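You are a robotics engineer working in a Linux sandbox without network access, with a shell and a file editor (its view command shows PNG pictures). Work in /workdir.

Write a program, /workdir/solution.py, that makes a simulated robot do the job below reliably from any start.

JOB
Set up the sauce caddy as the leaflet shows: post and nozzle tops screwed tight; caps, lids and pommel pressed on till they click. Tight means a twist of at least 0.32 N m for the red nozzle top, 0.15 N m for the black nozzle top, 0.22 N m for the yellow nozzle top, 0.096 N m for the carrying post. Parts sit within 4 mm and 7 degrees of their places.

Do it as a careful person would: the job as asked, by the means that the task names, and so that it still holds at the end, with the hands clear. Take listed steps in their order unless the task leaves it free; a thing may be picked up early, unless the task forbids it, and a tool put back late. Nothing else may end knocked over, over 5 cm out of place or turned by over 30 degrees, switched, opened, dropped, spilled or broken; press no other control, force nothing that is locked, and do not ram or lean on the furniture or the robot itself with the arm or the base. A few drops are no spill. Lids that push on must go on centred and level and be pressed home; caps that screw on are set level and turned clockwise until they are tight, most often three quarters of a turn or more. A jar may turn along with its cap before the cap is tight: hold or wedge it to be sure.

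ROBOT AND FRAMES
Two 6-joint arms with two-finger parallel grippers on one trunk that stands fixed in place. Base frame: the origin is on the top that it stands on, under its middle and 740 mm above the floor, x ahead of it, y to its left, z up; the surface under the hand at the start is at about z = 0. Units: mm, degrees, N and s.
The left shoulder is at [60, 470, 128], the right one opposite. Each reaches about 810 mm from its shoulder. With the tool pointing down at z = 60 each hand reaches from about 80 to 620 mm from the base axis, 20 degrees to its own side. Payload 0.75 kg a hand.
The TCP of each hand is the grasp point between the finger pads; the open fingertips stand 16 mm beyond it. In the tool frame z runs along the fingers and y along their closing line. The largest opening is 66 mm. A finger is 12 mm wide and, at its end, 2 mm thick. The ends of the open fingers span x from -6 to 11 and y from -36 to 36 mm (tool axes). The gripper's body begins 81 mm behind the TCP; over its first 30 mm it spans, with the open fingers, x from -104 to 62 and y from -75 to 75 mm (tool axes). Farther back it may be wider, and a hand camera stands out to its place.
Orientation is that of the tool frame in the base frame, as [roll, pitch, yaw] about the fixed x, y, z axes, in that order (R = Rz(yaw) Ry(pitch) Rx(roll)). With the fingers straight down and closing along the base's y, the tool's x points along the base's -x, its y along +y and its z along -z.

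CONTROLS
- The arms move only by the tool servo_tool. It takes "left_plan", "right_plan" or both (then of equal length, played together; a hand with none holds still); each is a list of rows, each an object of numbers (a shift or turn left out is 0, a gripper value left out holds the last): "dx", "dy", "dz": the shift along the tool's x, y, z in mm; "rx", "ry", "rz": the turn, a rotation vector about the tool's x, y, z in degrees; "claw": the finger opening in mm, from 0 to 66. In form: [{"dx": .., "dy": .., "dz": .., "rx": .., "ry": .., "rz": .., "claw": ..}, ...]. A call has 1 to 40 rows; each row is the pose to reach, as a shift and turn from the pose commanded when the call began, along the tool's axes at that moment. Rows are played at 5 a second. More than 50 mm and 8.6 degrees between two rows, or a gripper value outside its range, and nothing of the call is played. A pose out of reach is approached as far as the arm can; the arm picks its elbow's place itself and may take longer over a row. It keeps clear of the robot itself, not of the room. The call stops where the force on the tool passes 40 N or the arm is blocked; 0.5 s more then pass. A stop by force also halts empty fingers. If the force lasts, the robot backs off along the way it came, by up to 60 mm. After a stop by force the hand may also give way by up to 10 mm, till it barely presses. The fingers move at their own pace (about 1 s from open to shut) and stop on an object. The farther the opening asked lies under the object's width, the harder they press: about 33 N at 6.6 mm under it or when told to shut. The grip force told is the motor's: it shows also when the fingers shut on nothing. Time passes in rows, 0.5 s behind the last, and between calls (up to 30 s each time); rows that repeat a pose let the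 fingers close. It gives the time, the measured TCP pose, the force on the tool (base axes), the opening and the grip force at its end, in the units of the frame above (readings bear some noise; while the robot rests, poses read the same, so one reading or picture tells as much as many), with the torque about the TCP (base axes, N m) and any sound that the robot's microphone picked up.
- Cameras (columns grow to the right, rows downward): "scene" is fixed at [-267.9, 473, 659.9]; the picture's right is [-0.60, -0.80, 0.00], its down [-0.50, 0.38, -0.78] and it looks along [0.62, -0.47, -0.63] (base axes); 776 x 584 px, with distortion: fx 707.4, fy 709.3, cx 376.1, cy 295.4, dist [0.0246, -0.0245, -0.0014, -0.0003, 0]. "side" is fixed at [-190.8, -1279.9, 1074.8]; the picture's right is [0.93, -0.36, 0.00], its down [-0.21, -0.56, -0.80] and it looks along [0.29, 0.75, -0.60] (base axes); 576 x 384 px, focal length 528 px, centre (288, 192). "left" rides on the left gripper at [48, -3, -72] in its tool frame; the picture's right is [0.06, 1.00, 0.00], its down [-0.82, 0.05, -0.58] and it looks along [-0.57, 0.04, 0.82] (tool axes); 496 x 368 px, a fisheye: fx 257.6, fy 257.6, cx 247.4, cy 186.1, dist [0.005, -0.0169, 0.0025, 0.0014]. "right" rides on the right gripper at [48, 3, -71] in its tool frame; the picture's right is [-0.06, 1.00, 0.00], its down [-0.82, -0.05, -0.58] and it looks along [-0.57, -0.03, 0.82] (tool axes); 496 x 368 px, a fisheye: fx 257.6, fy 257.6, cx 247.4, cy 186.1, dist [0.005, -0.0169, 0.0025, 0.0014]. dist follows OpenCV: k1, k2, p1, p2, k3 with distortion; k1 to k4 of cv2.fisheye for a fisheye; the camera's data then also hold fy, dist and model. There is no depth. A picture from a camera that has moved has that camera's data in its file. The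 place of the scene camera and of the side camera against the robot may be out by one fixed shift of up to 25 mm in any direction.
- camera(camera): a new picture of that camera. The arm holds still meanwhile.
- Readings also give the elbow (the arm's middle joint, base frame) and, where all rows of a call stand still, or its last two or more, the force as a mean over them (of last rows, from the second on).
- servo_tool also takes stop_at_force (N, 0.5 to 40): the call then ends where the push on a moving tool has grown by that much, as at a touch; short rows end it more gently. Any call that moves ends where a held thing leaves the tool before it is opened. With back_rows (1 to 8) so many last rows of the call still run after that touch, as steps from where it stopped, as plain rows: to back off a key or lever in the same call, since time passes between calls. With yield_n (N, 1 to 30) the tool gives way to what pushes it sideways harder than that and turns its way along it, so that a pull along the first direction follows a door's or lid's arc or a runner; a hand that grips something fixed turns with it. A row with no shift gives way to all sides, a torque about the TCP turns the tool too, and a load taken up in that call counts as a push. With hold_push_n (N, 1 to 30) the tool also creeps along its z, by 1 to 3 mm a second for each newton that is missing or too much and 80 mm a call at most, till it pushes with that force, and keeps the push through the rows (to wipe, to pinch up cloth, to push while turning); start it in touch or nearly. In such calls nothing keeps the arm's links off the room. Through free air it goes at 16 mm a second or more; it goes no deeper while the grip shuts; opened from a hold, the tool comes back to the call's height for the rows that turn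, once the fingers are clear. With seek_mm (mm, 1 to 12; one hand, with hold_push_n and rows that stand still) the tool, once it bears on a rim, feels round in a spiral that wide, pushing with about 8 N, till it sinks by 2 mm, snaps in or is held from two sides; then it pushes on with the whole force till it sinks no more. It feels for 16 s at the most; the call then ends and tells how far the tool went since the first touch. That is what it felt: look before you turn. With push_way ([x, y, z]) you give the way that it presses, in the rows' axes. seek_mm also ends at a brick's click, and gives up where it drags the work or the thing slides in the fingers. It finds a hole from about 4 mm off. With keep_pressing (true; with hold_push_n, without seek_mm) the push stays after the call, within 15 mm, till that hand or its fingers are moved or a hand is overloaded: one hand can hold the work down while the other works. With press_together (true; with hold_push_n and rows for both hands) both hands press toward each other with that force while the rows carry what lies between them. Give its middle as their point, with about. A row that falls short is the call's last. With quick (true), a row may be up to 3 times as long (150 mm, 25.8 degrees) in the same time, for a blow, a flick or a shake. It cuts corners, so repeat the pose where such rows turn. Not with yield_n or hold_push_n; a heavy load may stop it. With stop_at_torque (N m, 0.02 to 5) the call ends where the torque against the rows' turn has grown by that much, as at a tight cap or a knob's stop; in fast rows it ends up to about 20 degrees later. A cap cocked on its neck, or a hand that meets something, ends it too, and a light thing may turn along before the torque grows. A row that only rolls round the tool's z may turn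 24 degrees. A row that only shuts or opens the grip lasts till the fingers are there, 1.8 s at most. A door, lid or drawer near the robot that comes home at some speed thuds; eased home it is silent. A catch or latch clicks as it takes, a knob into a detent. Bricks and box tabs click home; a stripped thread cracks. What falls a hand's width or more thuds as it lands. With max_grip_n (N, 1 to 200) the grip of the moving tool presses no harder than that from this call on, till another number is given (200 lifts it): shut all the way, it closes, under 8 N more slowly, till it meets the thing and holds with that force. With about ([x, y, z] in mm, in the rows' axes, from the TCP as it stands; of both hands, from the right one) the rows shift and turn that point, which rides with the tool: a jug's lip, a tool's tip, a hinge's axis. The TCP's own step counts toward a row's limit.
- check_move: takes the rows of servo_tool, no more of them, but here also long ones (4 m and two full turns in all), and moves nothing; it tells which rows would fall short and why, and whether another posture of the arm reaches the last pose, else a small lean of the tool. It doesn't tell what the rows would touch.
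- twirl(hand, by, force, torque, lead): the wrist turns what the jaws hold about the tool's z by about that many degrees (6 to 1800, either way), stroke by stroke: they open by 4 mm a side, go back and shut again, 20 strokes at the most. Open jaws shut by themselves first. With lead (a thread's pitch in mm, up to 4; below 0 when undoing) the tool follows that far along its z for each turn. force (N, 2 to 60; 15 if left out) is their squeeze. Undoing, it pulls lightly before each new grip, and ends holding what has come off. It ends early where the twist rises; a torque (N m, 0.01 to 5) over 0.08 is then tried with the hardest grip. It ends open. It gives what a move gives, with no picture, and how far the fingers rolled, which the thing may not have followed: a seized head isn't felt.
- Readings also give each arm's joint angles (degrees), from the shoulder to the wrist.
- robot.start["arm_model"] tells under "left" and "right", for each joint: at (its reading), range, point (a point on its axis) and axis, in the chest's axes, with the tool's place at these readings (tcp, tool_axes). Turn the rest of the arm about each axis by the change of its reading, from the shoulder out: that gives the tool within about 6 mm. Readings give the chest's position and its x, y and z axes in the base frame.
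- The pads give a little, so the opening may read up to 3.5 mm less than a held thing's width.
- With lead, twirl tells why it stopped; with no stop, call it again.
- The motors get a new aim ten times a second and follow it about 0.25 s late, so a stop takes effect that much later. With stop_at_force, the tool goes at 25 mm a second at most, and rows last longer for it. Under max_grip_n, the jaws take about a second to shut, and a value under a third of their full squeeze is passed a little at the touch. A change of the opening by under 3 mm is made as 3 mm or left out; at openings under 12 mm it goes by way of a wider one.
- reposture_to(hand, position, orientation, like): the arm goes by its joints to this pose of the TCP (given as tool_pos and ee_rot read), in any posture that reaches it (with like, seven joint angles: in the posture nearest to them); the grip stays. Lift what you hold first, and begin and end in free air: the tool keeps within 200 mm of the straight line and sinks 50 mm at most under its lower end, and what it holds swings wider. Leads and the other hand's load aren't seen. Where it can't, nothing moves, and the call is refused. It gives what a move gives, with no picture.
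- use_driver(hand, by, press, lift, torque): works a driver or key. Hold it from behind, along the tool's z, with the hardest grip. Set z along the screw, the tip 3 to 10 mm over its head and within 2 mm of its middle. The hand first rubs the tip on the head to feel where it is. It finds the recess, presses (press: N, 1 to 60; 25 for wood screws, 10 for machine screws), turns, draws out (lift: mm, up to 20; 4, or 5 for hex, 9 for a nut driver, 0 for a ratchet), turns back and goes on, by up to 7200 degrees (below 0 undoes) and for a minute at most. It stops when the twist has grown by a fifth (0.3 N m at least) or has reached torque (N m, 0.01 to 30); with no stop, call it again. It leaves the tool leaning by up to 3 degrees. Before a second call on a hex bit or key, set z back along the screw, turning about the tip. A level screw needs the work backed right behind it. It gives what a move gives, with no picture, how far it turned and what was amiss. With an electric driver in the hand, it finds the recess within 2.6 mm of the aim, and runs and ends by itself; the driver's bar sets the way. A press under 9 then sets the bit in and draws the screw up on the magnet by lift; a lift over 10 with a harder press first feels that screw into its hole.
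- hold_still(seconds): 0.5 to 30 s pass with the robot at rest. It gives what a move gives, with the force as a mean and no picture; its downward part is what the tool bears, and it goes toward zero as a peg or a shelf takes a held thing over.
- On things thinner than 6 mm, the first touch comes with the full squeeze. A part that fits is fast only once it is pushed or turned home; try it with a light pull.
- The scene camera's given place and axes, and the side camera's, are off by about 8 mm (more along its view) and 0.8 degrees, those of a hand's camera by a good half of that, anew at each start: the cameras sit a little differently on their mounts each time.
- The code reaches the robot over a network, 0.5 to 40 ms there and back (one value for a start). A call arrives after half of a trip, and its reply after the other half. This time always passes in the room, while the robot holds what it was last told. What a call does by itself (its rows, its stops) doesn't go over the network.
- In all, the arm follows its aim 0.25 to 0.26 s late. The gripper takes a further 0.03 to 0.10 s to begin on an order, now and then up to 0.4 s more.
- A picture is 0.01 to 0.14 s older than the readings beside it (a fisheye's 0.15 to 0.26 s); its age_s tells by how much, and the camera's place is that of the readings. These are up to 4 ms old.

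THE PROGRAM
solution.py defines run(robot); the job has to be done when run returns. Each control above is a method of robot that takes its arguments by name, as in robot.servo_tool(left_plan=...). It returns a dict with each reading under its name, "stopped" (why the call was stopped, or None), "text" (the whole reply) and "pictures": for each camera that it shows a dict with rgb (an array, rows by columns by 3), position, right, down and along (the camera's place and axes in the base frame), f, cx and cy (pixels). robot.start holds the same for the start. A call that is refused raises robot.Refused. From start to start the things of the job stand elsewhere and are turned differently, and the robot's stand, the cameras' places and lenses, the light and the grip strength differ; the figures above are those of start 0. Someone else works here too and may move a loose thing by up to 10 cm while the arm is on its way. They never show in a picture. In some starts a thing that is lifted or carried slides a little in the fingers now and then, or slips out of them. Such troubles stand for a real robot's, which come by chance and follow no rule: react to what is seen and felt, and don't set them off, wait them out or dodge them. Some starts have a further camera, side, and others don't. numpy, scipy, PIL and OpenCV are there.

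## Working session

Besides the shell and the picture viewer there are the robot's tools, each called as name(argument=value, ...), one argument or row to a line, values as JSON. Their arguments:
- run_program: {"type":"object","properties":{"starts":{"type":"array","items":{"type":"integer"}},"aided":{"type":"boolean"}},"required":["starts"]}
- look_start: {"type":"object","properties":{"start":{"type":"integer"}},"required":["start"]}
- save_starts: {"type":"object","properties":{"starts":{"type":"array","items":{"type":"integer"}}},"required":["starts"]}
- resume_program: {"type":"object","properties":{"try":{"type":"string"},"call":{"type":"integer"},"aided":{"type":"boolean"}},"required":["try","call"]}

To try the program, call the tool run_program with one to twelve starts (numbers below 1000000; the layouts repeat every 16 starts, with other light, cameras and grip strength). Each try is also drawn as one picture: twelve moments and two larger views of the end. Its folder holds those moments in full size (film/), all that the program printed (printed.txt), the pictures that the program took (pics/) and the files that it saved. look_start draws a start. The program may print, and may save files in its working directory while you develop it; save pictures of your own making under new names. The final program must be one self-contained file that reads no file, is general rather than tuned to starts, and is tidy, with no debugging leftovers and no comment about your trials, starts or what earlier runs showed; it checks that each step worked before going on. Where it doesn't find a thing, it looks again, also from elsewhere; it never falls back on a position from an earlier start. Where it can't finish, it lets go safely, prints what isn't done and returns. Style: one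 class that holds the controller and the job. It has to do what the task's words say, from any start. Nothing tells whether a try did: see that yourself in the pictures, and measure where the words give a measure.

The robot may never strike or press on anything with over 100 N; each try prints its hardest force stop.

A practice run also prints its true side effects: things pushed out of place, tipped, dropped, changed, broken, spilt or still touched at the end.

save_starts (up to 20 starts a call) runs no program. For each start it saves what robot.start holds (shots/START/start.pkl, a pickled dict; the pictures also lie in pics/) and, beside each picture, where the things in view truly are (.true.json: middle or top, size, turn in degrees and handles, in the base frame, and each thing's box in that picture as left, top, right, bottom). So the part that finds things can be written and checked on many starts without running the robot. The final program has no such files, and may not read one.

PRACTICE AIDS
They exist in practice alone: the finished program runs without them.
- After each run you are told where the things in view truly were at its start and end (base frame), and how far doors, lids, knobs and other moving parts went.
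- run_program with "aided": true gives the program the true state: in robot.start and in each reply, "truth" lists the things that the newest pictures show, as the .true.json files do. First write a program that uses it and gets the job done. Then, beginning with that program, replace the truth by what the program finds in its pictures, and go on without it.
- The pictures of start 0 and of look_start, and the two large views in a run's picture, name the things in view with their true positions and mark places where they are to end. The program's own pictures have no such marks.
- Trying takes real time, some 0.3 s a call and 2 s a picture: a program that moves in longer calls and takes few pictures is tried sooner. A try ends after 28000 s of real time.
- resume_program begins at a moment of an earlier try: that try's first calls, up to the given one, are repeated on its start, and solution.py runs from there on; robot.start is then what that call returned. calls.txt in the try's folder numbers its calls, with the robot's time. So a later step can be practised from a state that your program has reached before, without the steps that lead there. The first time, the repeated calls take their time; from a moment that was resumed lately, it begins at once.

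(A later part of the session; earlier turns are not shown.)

```bash
cd /workdir; ls; wc -l src/* dev/*; cat solution.py
```

```text
dev
pics
runs
shots
solution.py
src
start0
tmp
        0 src/__pycache__
      126 src/a_geo.py
      321 src/b_vision.py
      200 src/c_sense.py
      269 src/d_move.py
      101 src/e_job.py
        0 dev/__pycache__
    78152 dev/ba.pkl
       52 dev/ba.py
       80 dev/ctl.py
       55 dev/edge.py
      820 dev/fing.pkl
       58 dev/geo.py
       32 dev/harness.py
       10 dev/plot.py
    15487 dev/side.pkl
        1 dev/studs.py
       17 dev/t1.py
       27 dev/t2.py
       32 dev/t3.py
       29 dev/t4.py
       18 dev/t5.py
       18 dev/t6.py
       30 dev/t7.py
       39 dev/t8.py
       29 dev/t9.py
       33 dev/u1.py
       22 dev/u2.py
       36 dev/u3.py
       20 dev/u4.py
       21 dev/u5.py
       13 dev/u6.py
    58663 dev/views009.pkl
   154811 total
import sys; sys.path[:0]=['/workdir/src','/workdir/dev']
from e_job import *
from harness import *
def run(robot):
    c=begin(Job,robot)
    def f():
        c.survey(); mark(c,'survey')
        print({p.name:(round(p.score,2),None if p.frame is None else middle(p).round().tolist()) for p in c.parts.values() if hasattr(p,'score')})
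        p=c.parts['post'];goal=pose([0,0,12.])
        cost,h,g0,g1=c.plan(p,goal);print(cost,h,(p.frame@g0).round(2),(goal@g1).round(2))
        c.travel(h,c.viewpoint(h,np.array([150,-55,170.]),110));c.vp=c.look(h);st(c,h)
        T0=p.frame@g0
        c.travel(h,raised(T0,75),claw=opening_for('post'));c.look(h);st(c,h)
        for z in (40,15,0): c.slide(h,raised(T0,z));print(z,c.miss(h,raised(T0,z)))
        print(c.settle(h,T0));c.look(h);print(c.claw(h,0));st(c,h)
        p.in_hand=inverse(c.tool(h))@p.frame;c.arms[h].held=p
        c.slide(h,raised(T0,25),trimmed=False,rest=1);st(c,h);c.look(h);mark(c,'held')
        T1=goal@g1
        c.travel(h,raised(T1,30));print(c.miss(h,raised(T1,30)));c.look(h);st(c,h);c.T1=T1;c.h=h;mark(c,'over')
    guard(c,f)wc: src/__pycache__: Is a directory
wc: dev/__pycache__: Is a directory
```

```bash
cd /workdir; cat src/a_geo.py src/b_vision.py
```

```text
"""Sets up the sauce caddy: post, bottles, nozzle tops, tip caps, pots, lids, spoons, pommel.

Lengths are in mm and angles in degrees. Places are given in the caddy's frame: its origin lies
on the table under the stud, and its axes are those of the base.
"""
from types import SimpleNamespace

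import cv2
import numpy as np
from scipy.sparse.csgraph import dijkstra
from scipy.spatial.transform import Rotation

SIDE = {'left': 1, 'right': -1}
OTHER = {'left': 'right', 'right': 'left'}
EX, EY, EZ = np.eye(3)
DOWN = np.diag([-1.0, 1.0, -1.0])
JOINT_LOW = np.array([-120, -95, 20, -150, 12, -170])
JOINT_HIGH = np.array([120, 66, 165, 150, 121, 170])
OPEN = 66.0


# ---------------------------------------------------------------- poses and arms

def unit(v):
    return v / (np.linalg.norm(v, axis=-1, keepdims=True) + 1e-12)


def turn(vector):
    """Rotation matrices of rotation vectors."""
    v = np.radians(np.asarray(vector, float))
    angle = np.linalg.norm(v, axis=-1)[..., None, None] / np.pi
    skew = np.cross(np.eye(3), v[..., None, :])
    return np.eye(3) + np.sinc(angle) * skew + np.sinc(angle / 2) ** 2 / 2 * skew @ skew


def about(axis, angle):
    return turn(np.asarray(angle, float)[..., None] * axis)


def turn_vector(rotation):
    return Rotation.from_matrix(rotation).as_rotvec(degrees=True)


def swing(a, b):
    """The least rotation that takes direction a to direction b."""
    normal = np.cross(a, b)
    size = np.linalg.norm(normal)
    return about(normal / size if size > 1e-9 else EX, np.degrees(np.arctan2(size, a @ b)))


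def pose(place=(0, 0, 0), rotation=np.eye(3)):
    shape = np.broadcast_shapes(np.shape(place)[:-1], np.shape(rotation)[:-2])
    out = np.zeros(shape + (4, 4))
    out[..., :3, :3], out[..., :3, 3], out[..., 3, 3] = rotation, place, 1
    return out


def inverse(frame):
    back = np.swapaxes(frame[..., :3, :3], -1, -2)
    return pose(-(back @ frame[..., :3, 3:])[..., 0], back)


def carry(frame, points):
    return points @ np.swapaxes(frame[..., :3, :3], -1, -2) + frame[..., None, :3, 3]


def nudged(frame, twist):
    """The frame shifted, and turned about its own origin, along the outer axes."""
    return pose(frame[..., :3, 3] + twist[..., :3], turn(twist[..., 3:]) @ frame[..., :3, :3])


def twist_between(a, b):
    rotation = b[..., :3, :3] @ np.swapaxes(a[..., :3, :3], -1, -2)
    angles = turn_vector(rotation.reshape(-1, 3, 3)).reshape(rotation.shape[:-1])
    return np.concatenate([b[..., :3, 3] - a[..., :3, 3], angles], -1)


def raised(frame, height):
    return pose(np.asarray(height, float)[..., None] * EZ) @ frame


def facing(yaw, lean=0.0):
    """A tool that points down, leans by lean toward yaw, and whose camera looks toward yaw."""
    return about(EZ, yaw) @ about(EY, -np.asarray(lean, float)) @ DOWN


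def shoulder(hand):
    return np.array([60.0, 470.0 * SIDE[hand], 128.0])


def arm_points(hand, q):
    """Elbow, wrist and tool axes at the joint angles q."""
    s = -SIDE[hand]
    upper = about(EZ, s * q[..., 0]) @ about(EY, q[..., 1])
    fore = upper @ about(EY, q[..., 2])
    elbow = shoulder(hand) + upper @ [59.55, 0, 300]
    tool = fore @ about(EZ, s * q[..., 3]) @ about(EY, q[..., 4]) @ about(EZ, s * q[..., 5])
    return elbow, elbow + 300 * fore[..., 2], tool


def forward(hand, q):
    _, wrist, tool = arm_points(hand, q)
    return pose(wrist + 200 * tool[..., 2], tool)


def backward(hand, frame):
    """Joint angles for tool poses, elbow up; NaN where the arm is too short."""
    s, upper, kink = -SIDE[hand], np.hypot(59.55, 300), np.degrees(np.arctan2(59.55, 300))
    x, y, z = np.moveaxis(frame[..., :3, 3] - 200 * frame[..., :3, 2] - shoulder(hand), -1, 0)
    cosine = (x * x + y * y + z * z - upper ** 2 - 300 ** 2) / (600 * upper)
    bend = np.arccos(np.clip(cosine, -1, 1))
    waist = np.degrees(np.arctan2(y, x))
    lift = np.degrees(np.arctan2(np.hypot(x, y), z)
                      - np.arctan2(300 * np.sin(bend), upper + 300 * np.cos(bend)))
    bend = np.degrees(bend)
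    w = np.swapaxes(about(EZ, waist) @ about(EY, lift + bend), -1, -2) @ frame[..., :3, :3]
    wrist = np.degrees([s * np.arctan2(w[..., 1, 2], w[..., 0, 2]),
                        np.arccos(np.clip(w[..., 2, 2], -1, 1)),
                        s * np.arctan2(w[..., 2, 1], -w[..., 2, 0])])
    q = np.stack([s * waist, lift - kink, bend + kink, *wrist], -1)
    return np.where((cosine > 1)[..., None], np.nan, q)


def joint_room(q):
    """How far the tightest joint is from its limit; negative for a pose out of reach."""
    return np.nan_to_num(np.minimum(q - JOINT_LOW, JOINT_HIGH - q).min(-1), nan=-99.0)
from a_geo import *
# ---------------------------------------------------------------- shapes

CIRCLE = about(EZ, np.arange(0, 360, 9.0))[..., 0]


def lathe(*profile):
    """Corners of a convex body of revolution, from (radius, height) pairs."""
    return np.vstack([radius * CIRCLE + height * EZ for radius, height in profile])


def block(low, high):
    return np.array(np.meshgrid(*zip(low, high)), float).reshape(3, -1).T


BALL = lathe((0.5, -0.9), (1, -0.35), (1, 0.35), (0.5, 0.9))[::3]
TRAY = block((-99.9, -386.2, 0), (190.1, 394.6, 10.6))
PLATE = block((-84.4, -146.8, 9), (84.5, 156.1, 12))
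TRAY_FLOOR, PLATE_TOP = 9.0, 12.0

# Each kind of part: its convex pieces as (radius, height) profiles, and the height of its grip.
PROFILES = {
    'post': [[(9, 0), (9, 160)], [(4.7, 160), (4.7, 174)]],
    'bottle': [[(24, 0), (24, 86), (16, 98)], [(16, 98), (16, 114)]],
    'nozzle': [[(20, 0), (20, 15)], [(7.5, 15), (4.3, 28)], [(4, 28), (3, 44)]],
    'cap': [[(7, 0), (7, 16.5), (5.5, 18)]],
    'pot': [[(24, 0), (24.7, 44)]],
    'lid': [[(28.5, 0), (28.5, 12)]],
    'spoon': [[(4, 0), (4, 70)], [(4, 69), (9, 75), (11, 85), (9, 95), (3, 101)]],
    'pommel': [[(13, 0), (13, 14)], [(13, 14), (19, 19), (19, 26), (10, 32)]]}
BODIES = {kind: [lathe(*piece) for piece in pieces] for kind, pieces in PROFILES.items()}
BODIES['spoon'][1][:, 0] = BODIES['spoon'][1][:, 0] * 0.3
HEIGHT = {kind: pieces[-1][-1][1] for kind, pieces in PROFILES.items()}
RADIUS = {kind: max(r for piece in pieces for r, _ in piece) for kind, pieces in PROFILES.items()}

# Each colour: the mix of red, green and blue that shows its edges; hue, saturation, value.
COLOURS = {
    'red': ((1, -1.1, 0), (-20, 15), (0.38, 1), (25, 999)),
    'orange': ((1, -1.1, 0), (13, 32), (0.45, 1), (40, 999)),
    'brown': ((1, -1.25, 0), (18, 36), (0.36, 0.75), (40, 175)),
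    'yellow': ((0.39, 0.39, -1), (33, 54), (0.45, 1), (25, 999)),
    'green': ((-0.94, 1, 0), (72, 170), (0.22, 1), (15, 999)),
    'blue': ((-1, 0, 1), (195, 245), (0.12, 1), (20, 190)),
    'black': ((-1 / 6, -1 / 6, -1 / 6), (-60, 300), (0, 0.5), (0, 92)),
    'pale': ((-0.4, -0.4, 1), (-60, 300), (0, 0.15), (100, 999))}
TRAY_COLOUR = np.array([210.0, 198.0, 160.0])


def floor_at(points):
    """Height of the table, tray or plate under points."""
    height = np.zeros(np.shape(points)[:-1])
    for body, top in ((TRAY, TRAY_FLOOR), (PLATE, PLATE_TOP)):
        over = (points[..., :2] > body[0, :2]) & (points[..., :2] < body[-1, :2])
        height = np.where(over.all(-1), top, height)
    return height


def middle(part):
    return part.frame[:3, 3] + part.frame[:3, 2] * HEIGHT[part.kind] / 2


def bodies(part, frame=None):
    return [carry(part.frame if frame is None else frame, b) for b in BODIES[part.kind]]


def upright(axis):
    """The axes of a part whose z is axis and whose y is level."""
    heading = np.degrees(np.arctan2(axis[1], axis[0]))
    return about(EZ, heading) @ about(EY, np.degrees(np.arccos(np.clip(axis[2], -1, 1))))


def resting(kind, spots, axis):
    """Poses of a part that rests on the floor, its middle over spots and its axis as given."""
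    rotation = upright(axis)
    corners = (np.vstack(BODIES[kind]) - HEIGHT[kind] / 2 * EZ) @ rotation.T
    height = floor_at(spots) - corners[:, 2].min()
    return pose(spots * [1, 1, 0] + height[..., None] * EZ - HEIGHT[kind] / 2 * axis, rotation)


# Outline of the +y finger as its camera sees it, with the jaws shut: start, end, samples.
FINGER_EDGES = [((15.29, 17.61, -20), (8.44, 2.56, 14.2), 16),
                ((3.38, 0.0, 15.74), (0.07, 0.0, 15.64), 6),
                ((-2.54, 0.22, 12.97), (-25.58, 6.67, -50), 24)]
FINGER_BODY = [np.array([(8, 1.5, 17), (5, 0, 16), (-1.6, 0, 16), (-30, 7.5, -62), (-30, 30, -62),
                         (20, 28, -44), (20, 5, -44)], float),
               block((-30, 7.5, -75), (30, 32, -44))]


# ---------------------------------------------------------------- pictures

def project(view, points):
    """Pixels of points in a fisheye view."""
    c = (points - view.camera[:3, 3]) @ view.camera[:3, :3]
    radius = np.hypot(c[..., 0], c[..., 1]) + 1e-9
    angle = np.arctan2(radius, c[..., 2])
    bent = angle * np.polyval(view.lens, np.minimum(angle, 1.4) ** 2)
    return view.centre + view.focus * c[..., :2] * (bent / radius)[..., None]


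def sample(image, pixels, smooth=False):
    """Values of an image at pixels; zero outside of it."""
    flat = pixels.reshape(-1, 2).astype(np.float32)
    grid = np.resize(flat, (len(flat) // 1000 + 1, 1000, 2))
    values = cv2.remap(image, grid, None, cv2.INTER_LINEAR if smooth else cv2.INTER_NEAREST)
    return values.ravel()[:len(flat)].reshape(pixels.shape[:-1])


def outline(view, corners, step=3.0):
    """Points on the outline of a convex body, about step pixels apart, and their tangents."""
    rays = unit(corners - view.camera[:3, 3])
    below = (rays[:, 2] < -0.02).all()
    frame = swing(EZ, unit(np.array([1e-3, 0, -1])) if below else unit(rays.mean(0)))
    local = rays @ frame
    if local[:, 2].min() < 0.015:
        return np.zeros((0, 3)), np.zeros((0, 3))
    flat = (1000 * local[:, :2] / local[:, 2:]).astype(np.float32)
    first = cv2.convexHull(flat, returnPoints=False)[:, 0]
    second = np.roll(first, -1)
    lengths = np.linalg.norm(rays[first] - rays[second], axis=1) * view.focus[0]
    ends = np.cumsum(lengths)
    along = np.arange(step / 2, ends[-1], step)
    side = np.searchsorted(ends, along)
    a, b = corners[first[side]], corners[second[side]]
    share = 1 - (ends[side] - along) / lengths[side]
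    near, far = (np.linalg.norm(end - view.camera[:3, 3], axis=1) for end in (a, b))
    share = share * near / (share * near + (1 - share) * far)
    return a + (b - a) * share[:, None], unit(b - a)


def silhouette(view, bodies, grow=0):
    """Mask of the pixels that convex bodies cover."""
    mask = np.zeros(view.rgb.shape[:2], np.uint8)
    for corners in bodies:
        points = outline(view, corners, 2.0)[0]
        points = points[unit(points - view.camera[:3, 3]) @ view.camera[:3, 2] > -0.3]
        if len(points) > 2:
            cv2.fillPoly(mask, [np.round(16 * project(view, points)).astype(np.int32)], 1, shift=4)
    return cv2.dilate(mask, np.ones((2 * grow + 1,) * 2, np.uint8))


def find_edges(view, points, tangents, image, usable, reach, contrast):
    """Looks across an outline for the place where the image falls off.

    Gives the points whose edge was found, how far outside it lies in pixels, and by how many
    pixels a shift of the point would move it outward.
    """
    if not len(points):
        return np.zeros((0, 3)), np.zeros(0), np.zeros((0, 3))
    pixels = project(view, points)
    slopes = np.stack([project(view, points + 0.05 * e) - pixels for e in np.eye(3)], -1) / 0.05
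    normals = unit((slopes @ tangents[..., None])[..., 0])[:, ::-1] * [1, -1]
    steps = np.arange(-reach - 2, reach + 2.01, 0.5)
    across = pixels[:, None] + steps[:, None] * normals[:, None]
    kernel = np.array([[1, 1, 1, 0.6, 0, -0.6, -1, -1, -1]]) / 3.6
    fall = cv2.filter2D(sample(image, across, True), -1, kernel)[:, 4:-4]
    seen = sample(usable, across) > 0
    fall, steps = fall * (seen[:, :-8] & seen[:, 8:]), steps[4:-4]
    peak = np.zeros_like(fall, bool)
    peak[:, 1:-1] = (fall[:, 1:-1] >= fall[:, :-2]) & (fall[:, 1:-1] >= fall[:, 2:])
    best = np.argmax(peak * fall * np.exp(-0.35 * (steps / reach) ** 2), 1).clip(1, len(steps) - 2)
    rows = np.arange(len(best))
    a, b, c = (fall[rows, best + k] for k in (-1, 0, 1))
    offsets = steps[best] + 0.25 * np.clip((a - c) / (a - 2 * b + c - 1e-9), -2, 2)
    found = peak[rows, best] & (b > contrast) & (a > 0) & (c > 0)
    return points[found], offsets[found], (normals[:, None] @ slopes)[found, 0]


def edge_equations(edges, pivot, spread):
    """Robust normal equations for the twist about pivot that lays outlines on their edges."""
    points, offsets, slopes = (np.concatenate(column) for column in zip(*edges))
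    jacobian = np.hstack([slopes, np.radians(np.cross(points - pivot, slopes))])
    trust = 1 / (1 + (offsets / spread) ** 2) ** 2
    weighted = jacobian.T * trust / spread ** 2
    return weighted @ jacobian, weighted @ offsets, int((abs(offsets) < 1).sum())


def channel(view, mix):
    return cv2.GaussianBlur(view.rgb.astype(np.float32) @ np.float32(mix), (0, 0), 0.5)


YELLOWNESS, DARKNESS = np.array([0.5, 0.5, -1]), np.array([-1, -1, -1]) / 6


def finger_outline(gap):
    points, tangents = [], []
    for side in (1, -1):
        for start, end, count in FINGER_EDGES:
            points.append((np.linspace(start, end, count) + gap / 2 * EY) * [1, side, 1])
            tangents.append(np.tile(unit(np.subtract(start, end)) * [side, 1, side], (count, 1)))
    return np.vstack(points), np.vstack(tangents)


def finger_bodies(gap):
    return [(corners + gap / 2 * EY) * [1, side, 1] for corners in FINGER_BODY for side in (1, -1)]


def fit_mount(view, mount):
    """Camera pose in the tool frame, and its information, from the outline of the fingers."""
    view = SimpleNamespace(**{**vars(view), 'camera': mount})
    dark, usable = channel(view, DARKNESS), np.ones(view.rgb.shape[:2], np.uint8)
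    points, tangents = finger_outline(view.gap)
    along = unit(project(view, points + tangents) - project(view, points))
    outward = 4 * along[:, ::-1] * [1, -1]
    shifts = np.mgrid[-20:20.1:1.5, -20:20.1:1.5, -15:15.1:3].reshape(3, -1).T @ mount[:3, :3].T
    pixels = project(view, points - shifts[:, None])
    fall = sample(dark, pixels - outward) - sample(dark, pixels + outward)
    view.camera = pose(shifts[np.clip(fall, -10, 25).sum(1).argmax()]) @ mount
    prior = np.diag(1 / np.array([8, 8, 8, 0.4, 0.4, 0.4]) ** 2)
    for reach in (10, 8, 6, 4, 3, 3):
        edges = [find_edges(view, points, tangents, dark, usable, reach, 10)]
        weight, pull, _ = edge_equations(edges, view.camera[:3, 3], reach / 4)
        pull = -pull + prior @ twist_between(view.camera, mount)
        view.camera = nudged(view.camera, np.linalg.solve(weight + prior, pull))
    return view.camera, weight


def search_tray(view):
    """The level shift of the camera that lays the tray's pattern best on the picture."""
    cell, reach = 5.0, 36
    x, y = np.meshgrid(np.arange(-330, 420, cell), np.arange(-630, 630, cell), indexing='ij')
    pixels = project(view, np.stack([x, y, np.full_like(x, TRAY_FLOOR)], -1))
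    tint = channel(view, YELLOWNESS) / (channel(view, -2 * DARKNESS) + 30)
    seen = sample(view.free, pixels) > 0
    tint = sample(tint, pixels)
    tint = np.clip(tint, *np.percentile(tint[seen], [15, 92]))
    tint = (tint - tint[seen].mean()) * seen
    inside = [(x > b[0, 0]) & (x < b[-1, 0]) & (y > b[0, 1]) & (y < b[-1, 1]) for b in (TRAY, PLATE)]
    pattern = np.float32(inside[0] & ~inside[1])[reach:-reach, reach:-reach]
    match = cv2.matchTemplate(np.float32(tint), pattern, cv2.TM_CCORR)
    return -cell * np.append(np.array(np.unravel_index(match.argmax(), match.shape)) - reach, 0)


def fit_camera(view, usable, prior, reaches):
    """Moves the view's camera till tray and plate lie on their edges.

    Gives the information that the edges hold on its pose, and how many of them agree.
    """
    yellow, start = channel(view, YELLOWNESS), view.camera
    for reach in reaches:
        edges = [find_edges(view, *outline(view, body, 4.0), sign * yellow, usable, reach, 7)
                 for body, sign in ((TRAY, 1), (PLATE, -1))]
        weight, pull, agree = edge_equations(edges, view.camera[:3, 3], reach / 4)
        pull = -pull + prior @ twist_between(view.camera, start)
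        view.camera = nudged(view.camera, np.linalg.solve(weight + prior, pull))
    return weight, agree


def colour_mask(view, colour):
    if colour not in view.masks:
        smooth = cv2.GaussianBlur(view.rgb, (0, 0), 0.7) * np.float32(view.gain)
        hsv = cv2.cvtColor(smooth, cv2.COLOR_RGB2HSV)
        hsv[..., 0] = (hsv[..., 0] + 60) % 360 - 60
        low, high = np.array(COLOURS[colour][1:]).T
        view.masks[colour] = np.uint8(((hsv >= low) & (hsv <= high)).all(-1))
    return view.masks[colour]


def agreement(part, frame, views, usables):
    """How well a part at this pose explains the patch of its colour: 1 at best."""
    hits, counts, size = np.zeros(2), np.zeros(2), 0
    for view, usable in zip(views, usables):
        shape, colour = silhouette(view, bodies(part, frame)), colour_mask(view, part.colour)
        inner = cv2.erode(shape, np.ones((3, 3), np.uint8))
        near, far = (cv2.dilate(shape, np.ones((k, k), np.uint8)) for k in (3, 9))
        for k, zone in enumerate((inner & usable, (far - near) & usable)):
            hits[k] += np.count_nonzero(zone & colour)
            counts[k] += np.count_nonzero(zone)
        size += np.count_nonzero(inner)
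    inside, around = hits / (counts + 5)
    return (inside - around) * min(1.0, 4 * counts[0] / (size + 1))


def fit_part(part, frame, views, usables, spread, axes=np.eye(3), reaches=(8, 6, 4, 3, 3),
             pivot=None):
    """The pose near frame that lays the part's outline on its edges, and how many agree.

    spread tells how far it may shift along and turn about the given axes.
    """
    both = np.kron(np.eye(2), axes)
    prior = both @ np.diag(1 / np.square(spread)) @ both.T
    images = [channel(view, COLOURS[part.colour][0] * view.gain) for view in views]
    offset = pose(EZ * HEIGHT[part.kind] / 2 if pivot is None else pivot)
    start = centre = frame @ offset
    for reach in reaches:
        pieces, edges = bodies(part, centre @ inverse(offset)), []
        for view, image, usable in zip(views, images, usables):
            for k, piece in enumerate(pieces):
                points, tangents = outline(view, piece, 2.5)
                outer = sample(silhouette(view, pieces[:k] + pieces[k + 1:]), project(view, points))
                edges.append(find_edges(view, points[outer == 0], tangents[outer == 0], image,
                                        usable, reach, 9))
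        weight, pull, agree = edge_equations(edges, centre[:3, 3], reach / 4)
        pull = pull + prior @ twist_between(centre, start)
        centre = nudged(centre, np.linalg.solve(weight + prior, pull))
    return centre @ inverse(offset), agree


def likely_poses(part, views, usables, spots, axes, count=4):
    """The resting poses, over spots, at which most of the part lies on its colour."""
    skin = np.vstack([lathe(*np.linspace(piece[0], piece[1], 4))[::7]
                      for piece in PROFILES[part.kind][:1 + (part.kind == 'pommel')]])
    skin = (skin - skin.mean(0)) * 0.88 + skin.mean(0)
    votes = [np.float32(usable) * (np.float32(colour_mask(view, part.colour)) * 2 - 1)
             for view, usable in zip(views, usables)]
    scores, frames = [], []
    for axis in axes:
        trials = resting(part.kind, spots, axis)
        cores = carry(trials, skin.mean(0)[None])[:, 0]
        trials = trials[sum(sample(vote, project(view, cores))
                            for view, vote in zip(views, votes)) > 0]
        points = carry(trials, skin)
        scores.append(sum(sample(vote, project(view, points)).mean(-1)
                          for view, vote in zip(views, votes)))
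        frames.append(trials)
    scores, frames, best = np.concatenate(scores), np.concatenate(frames), []
    centres = carry(frames, skin.mean(0)[None])[:, 0]
    while len(best) < count and len(scores) and scores.max() > 0:
        top = scores.argmax()
        best.append(frames[top])
        scores[np.linalg.norm(centres - centres[top], axis=1) < 1.5 * RADIUS[part.kind] + 5] = 0
    return best
```

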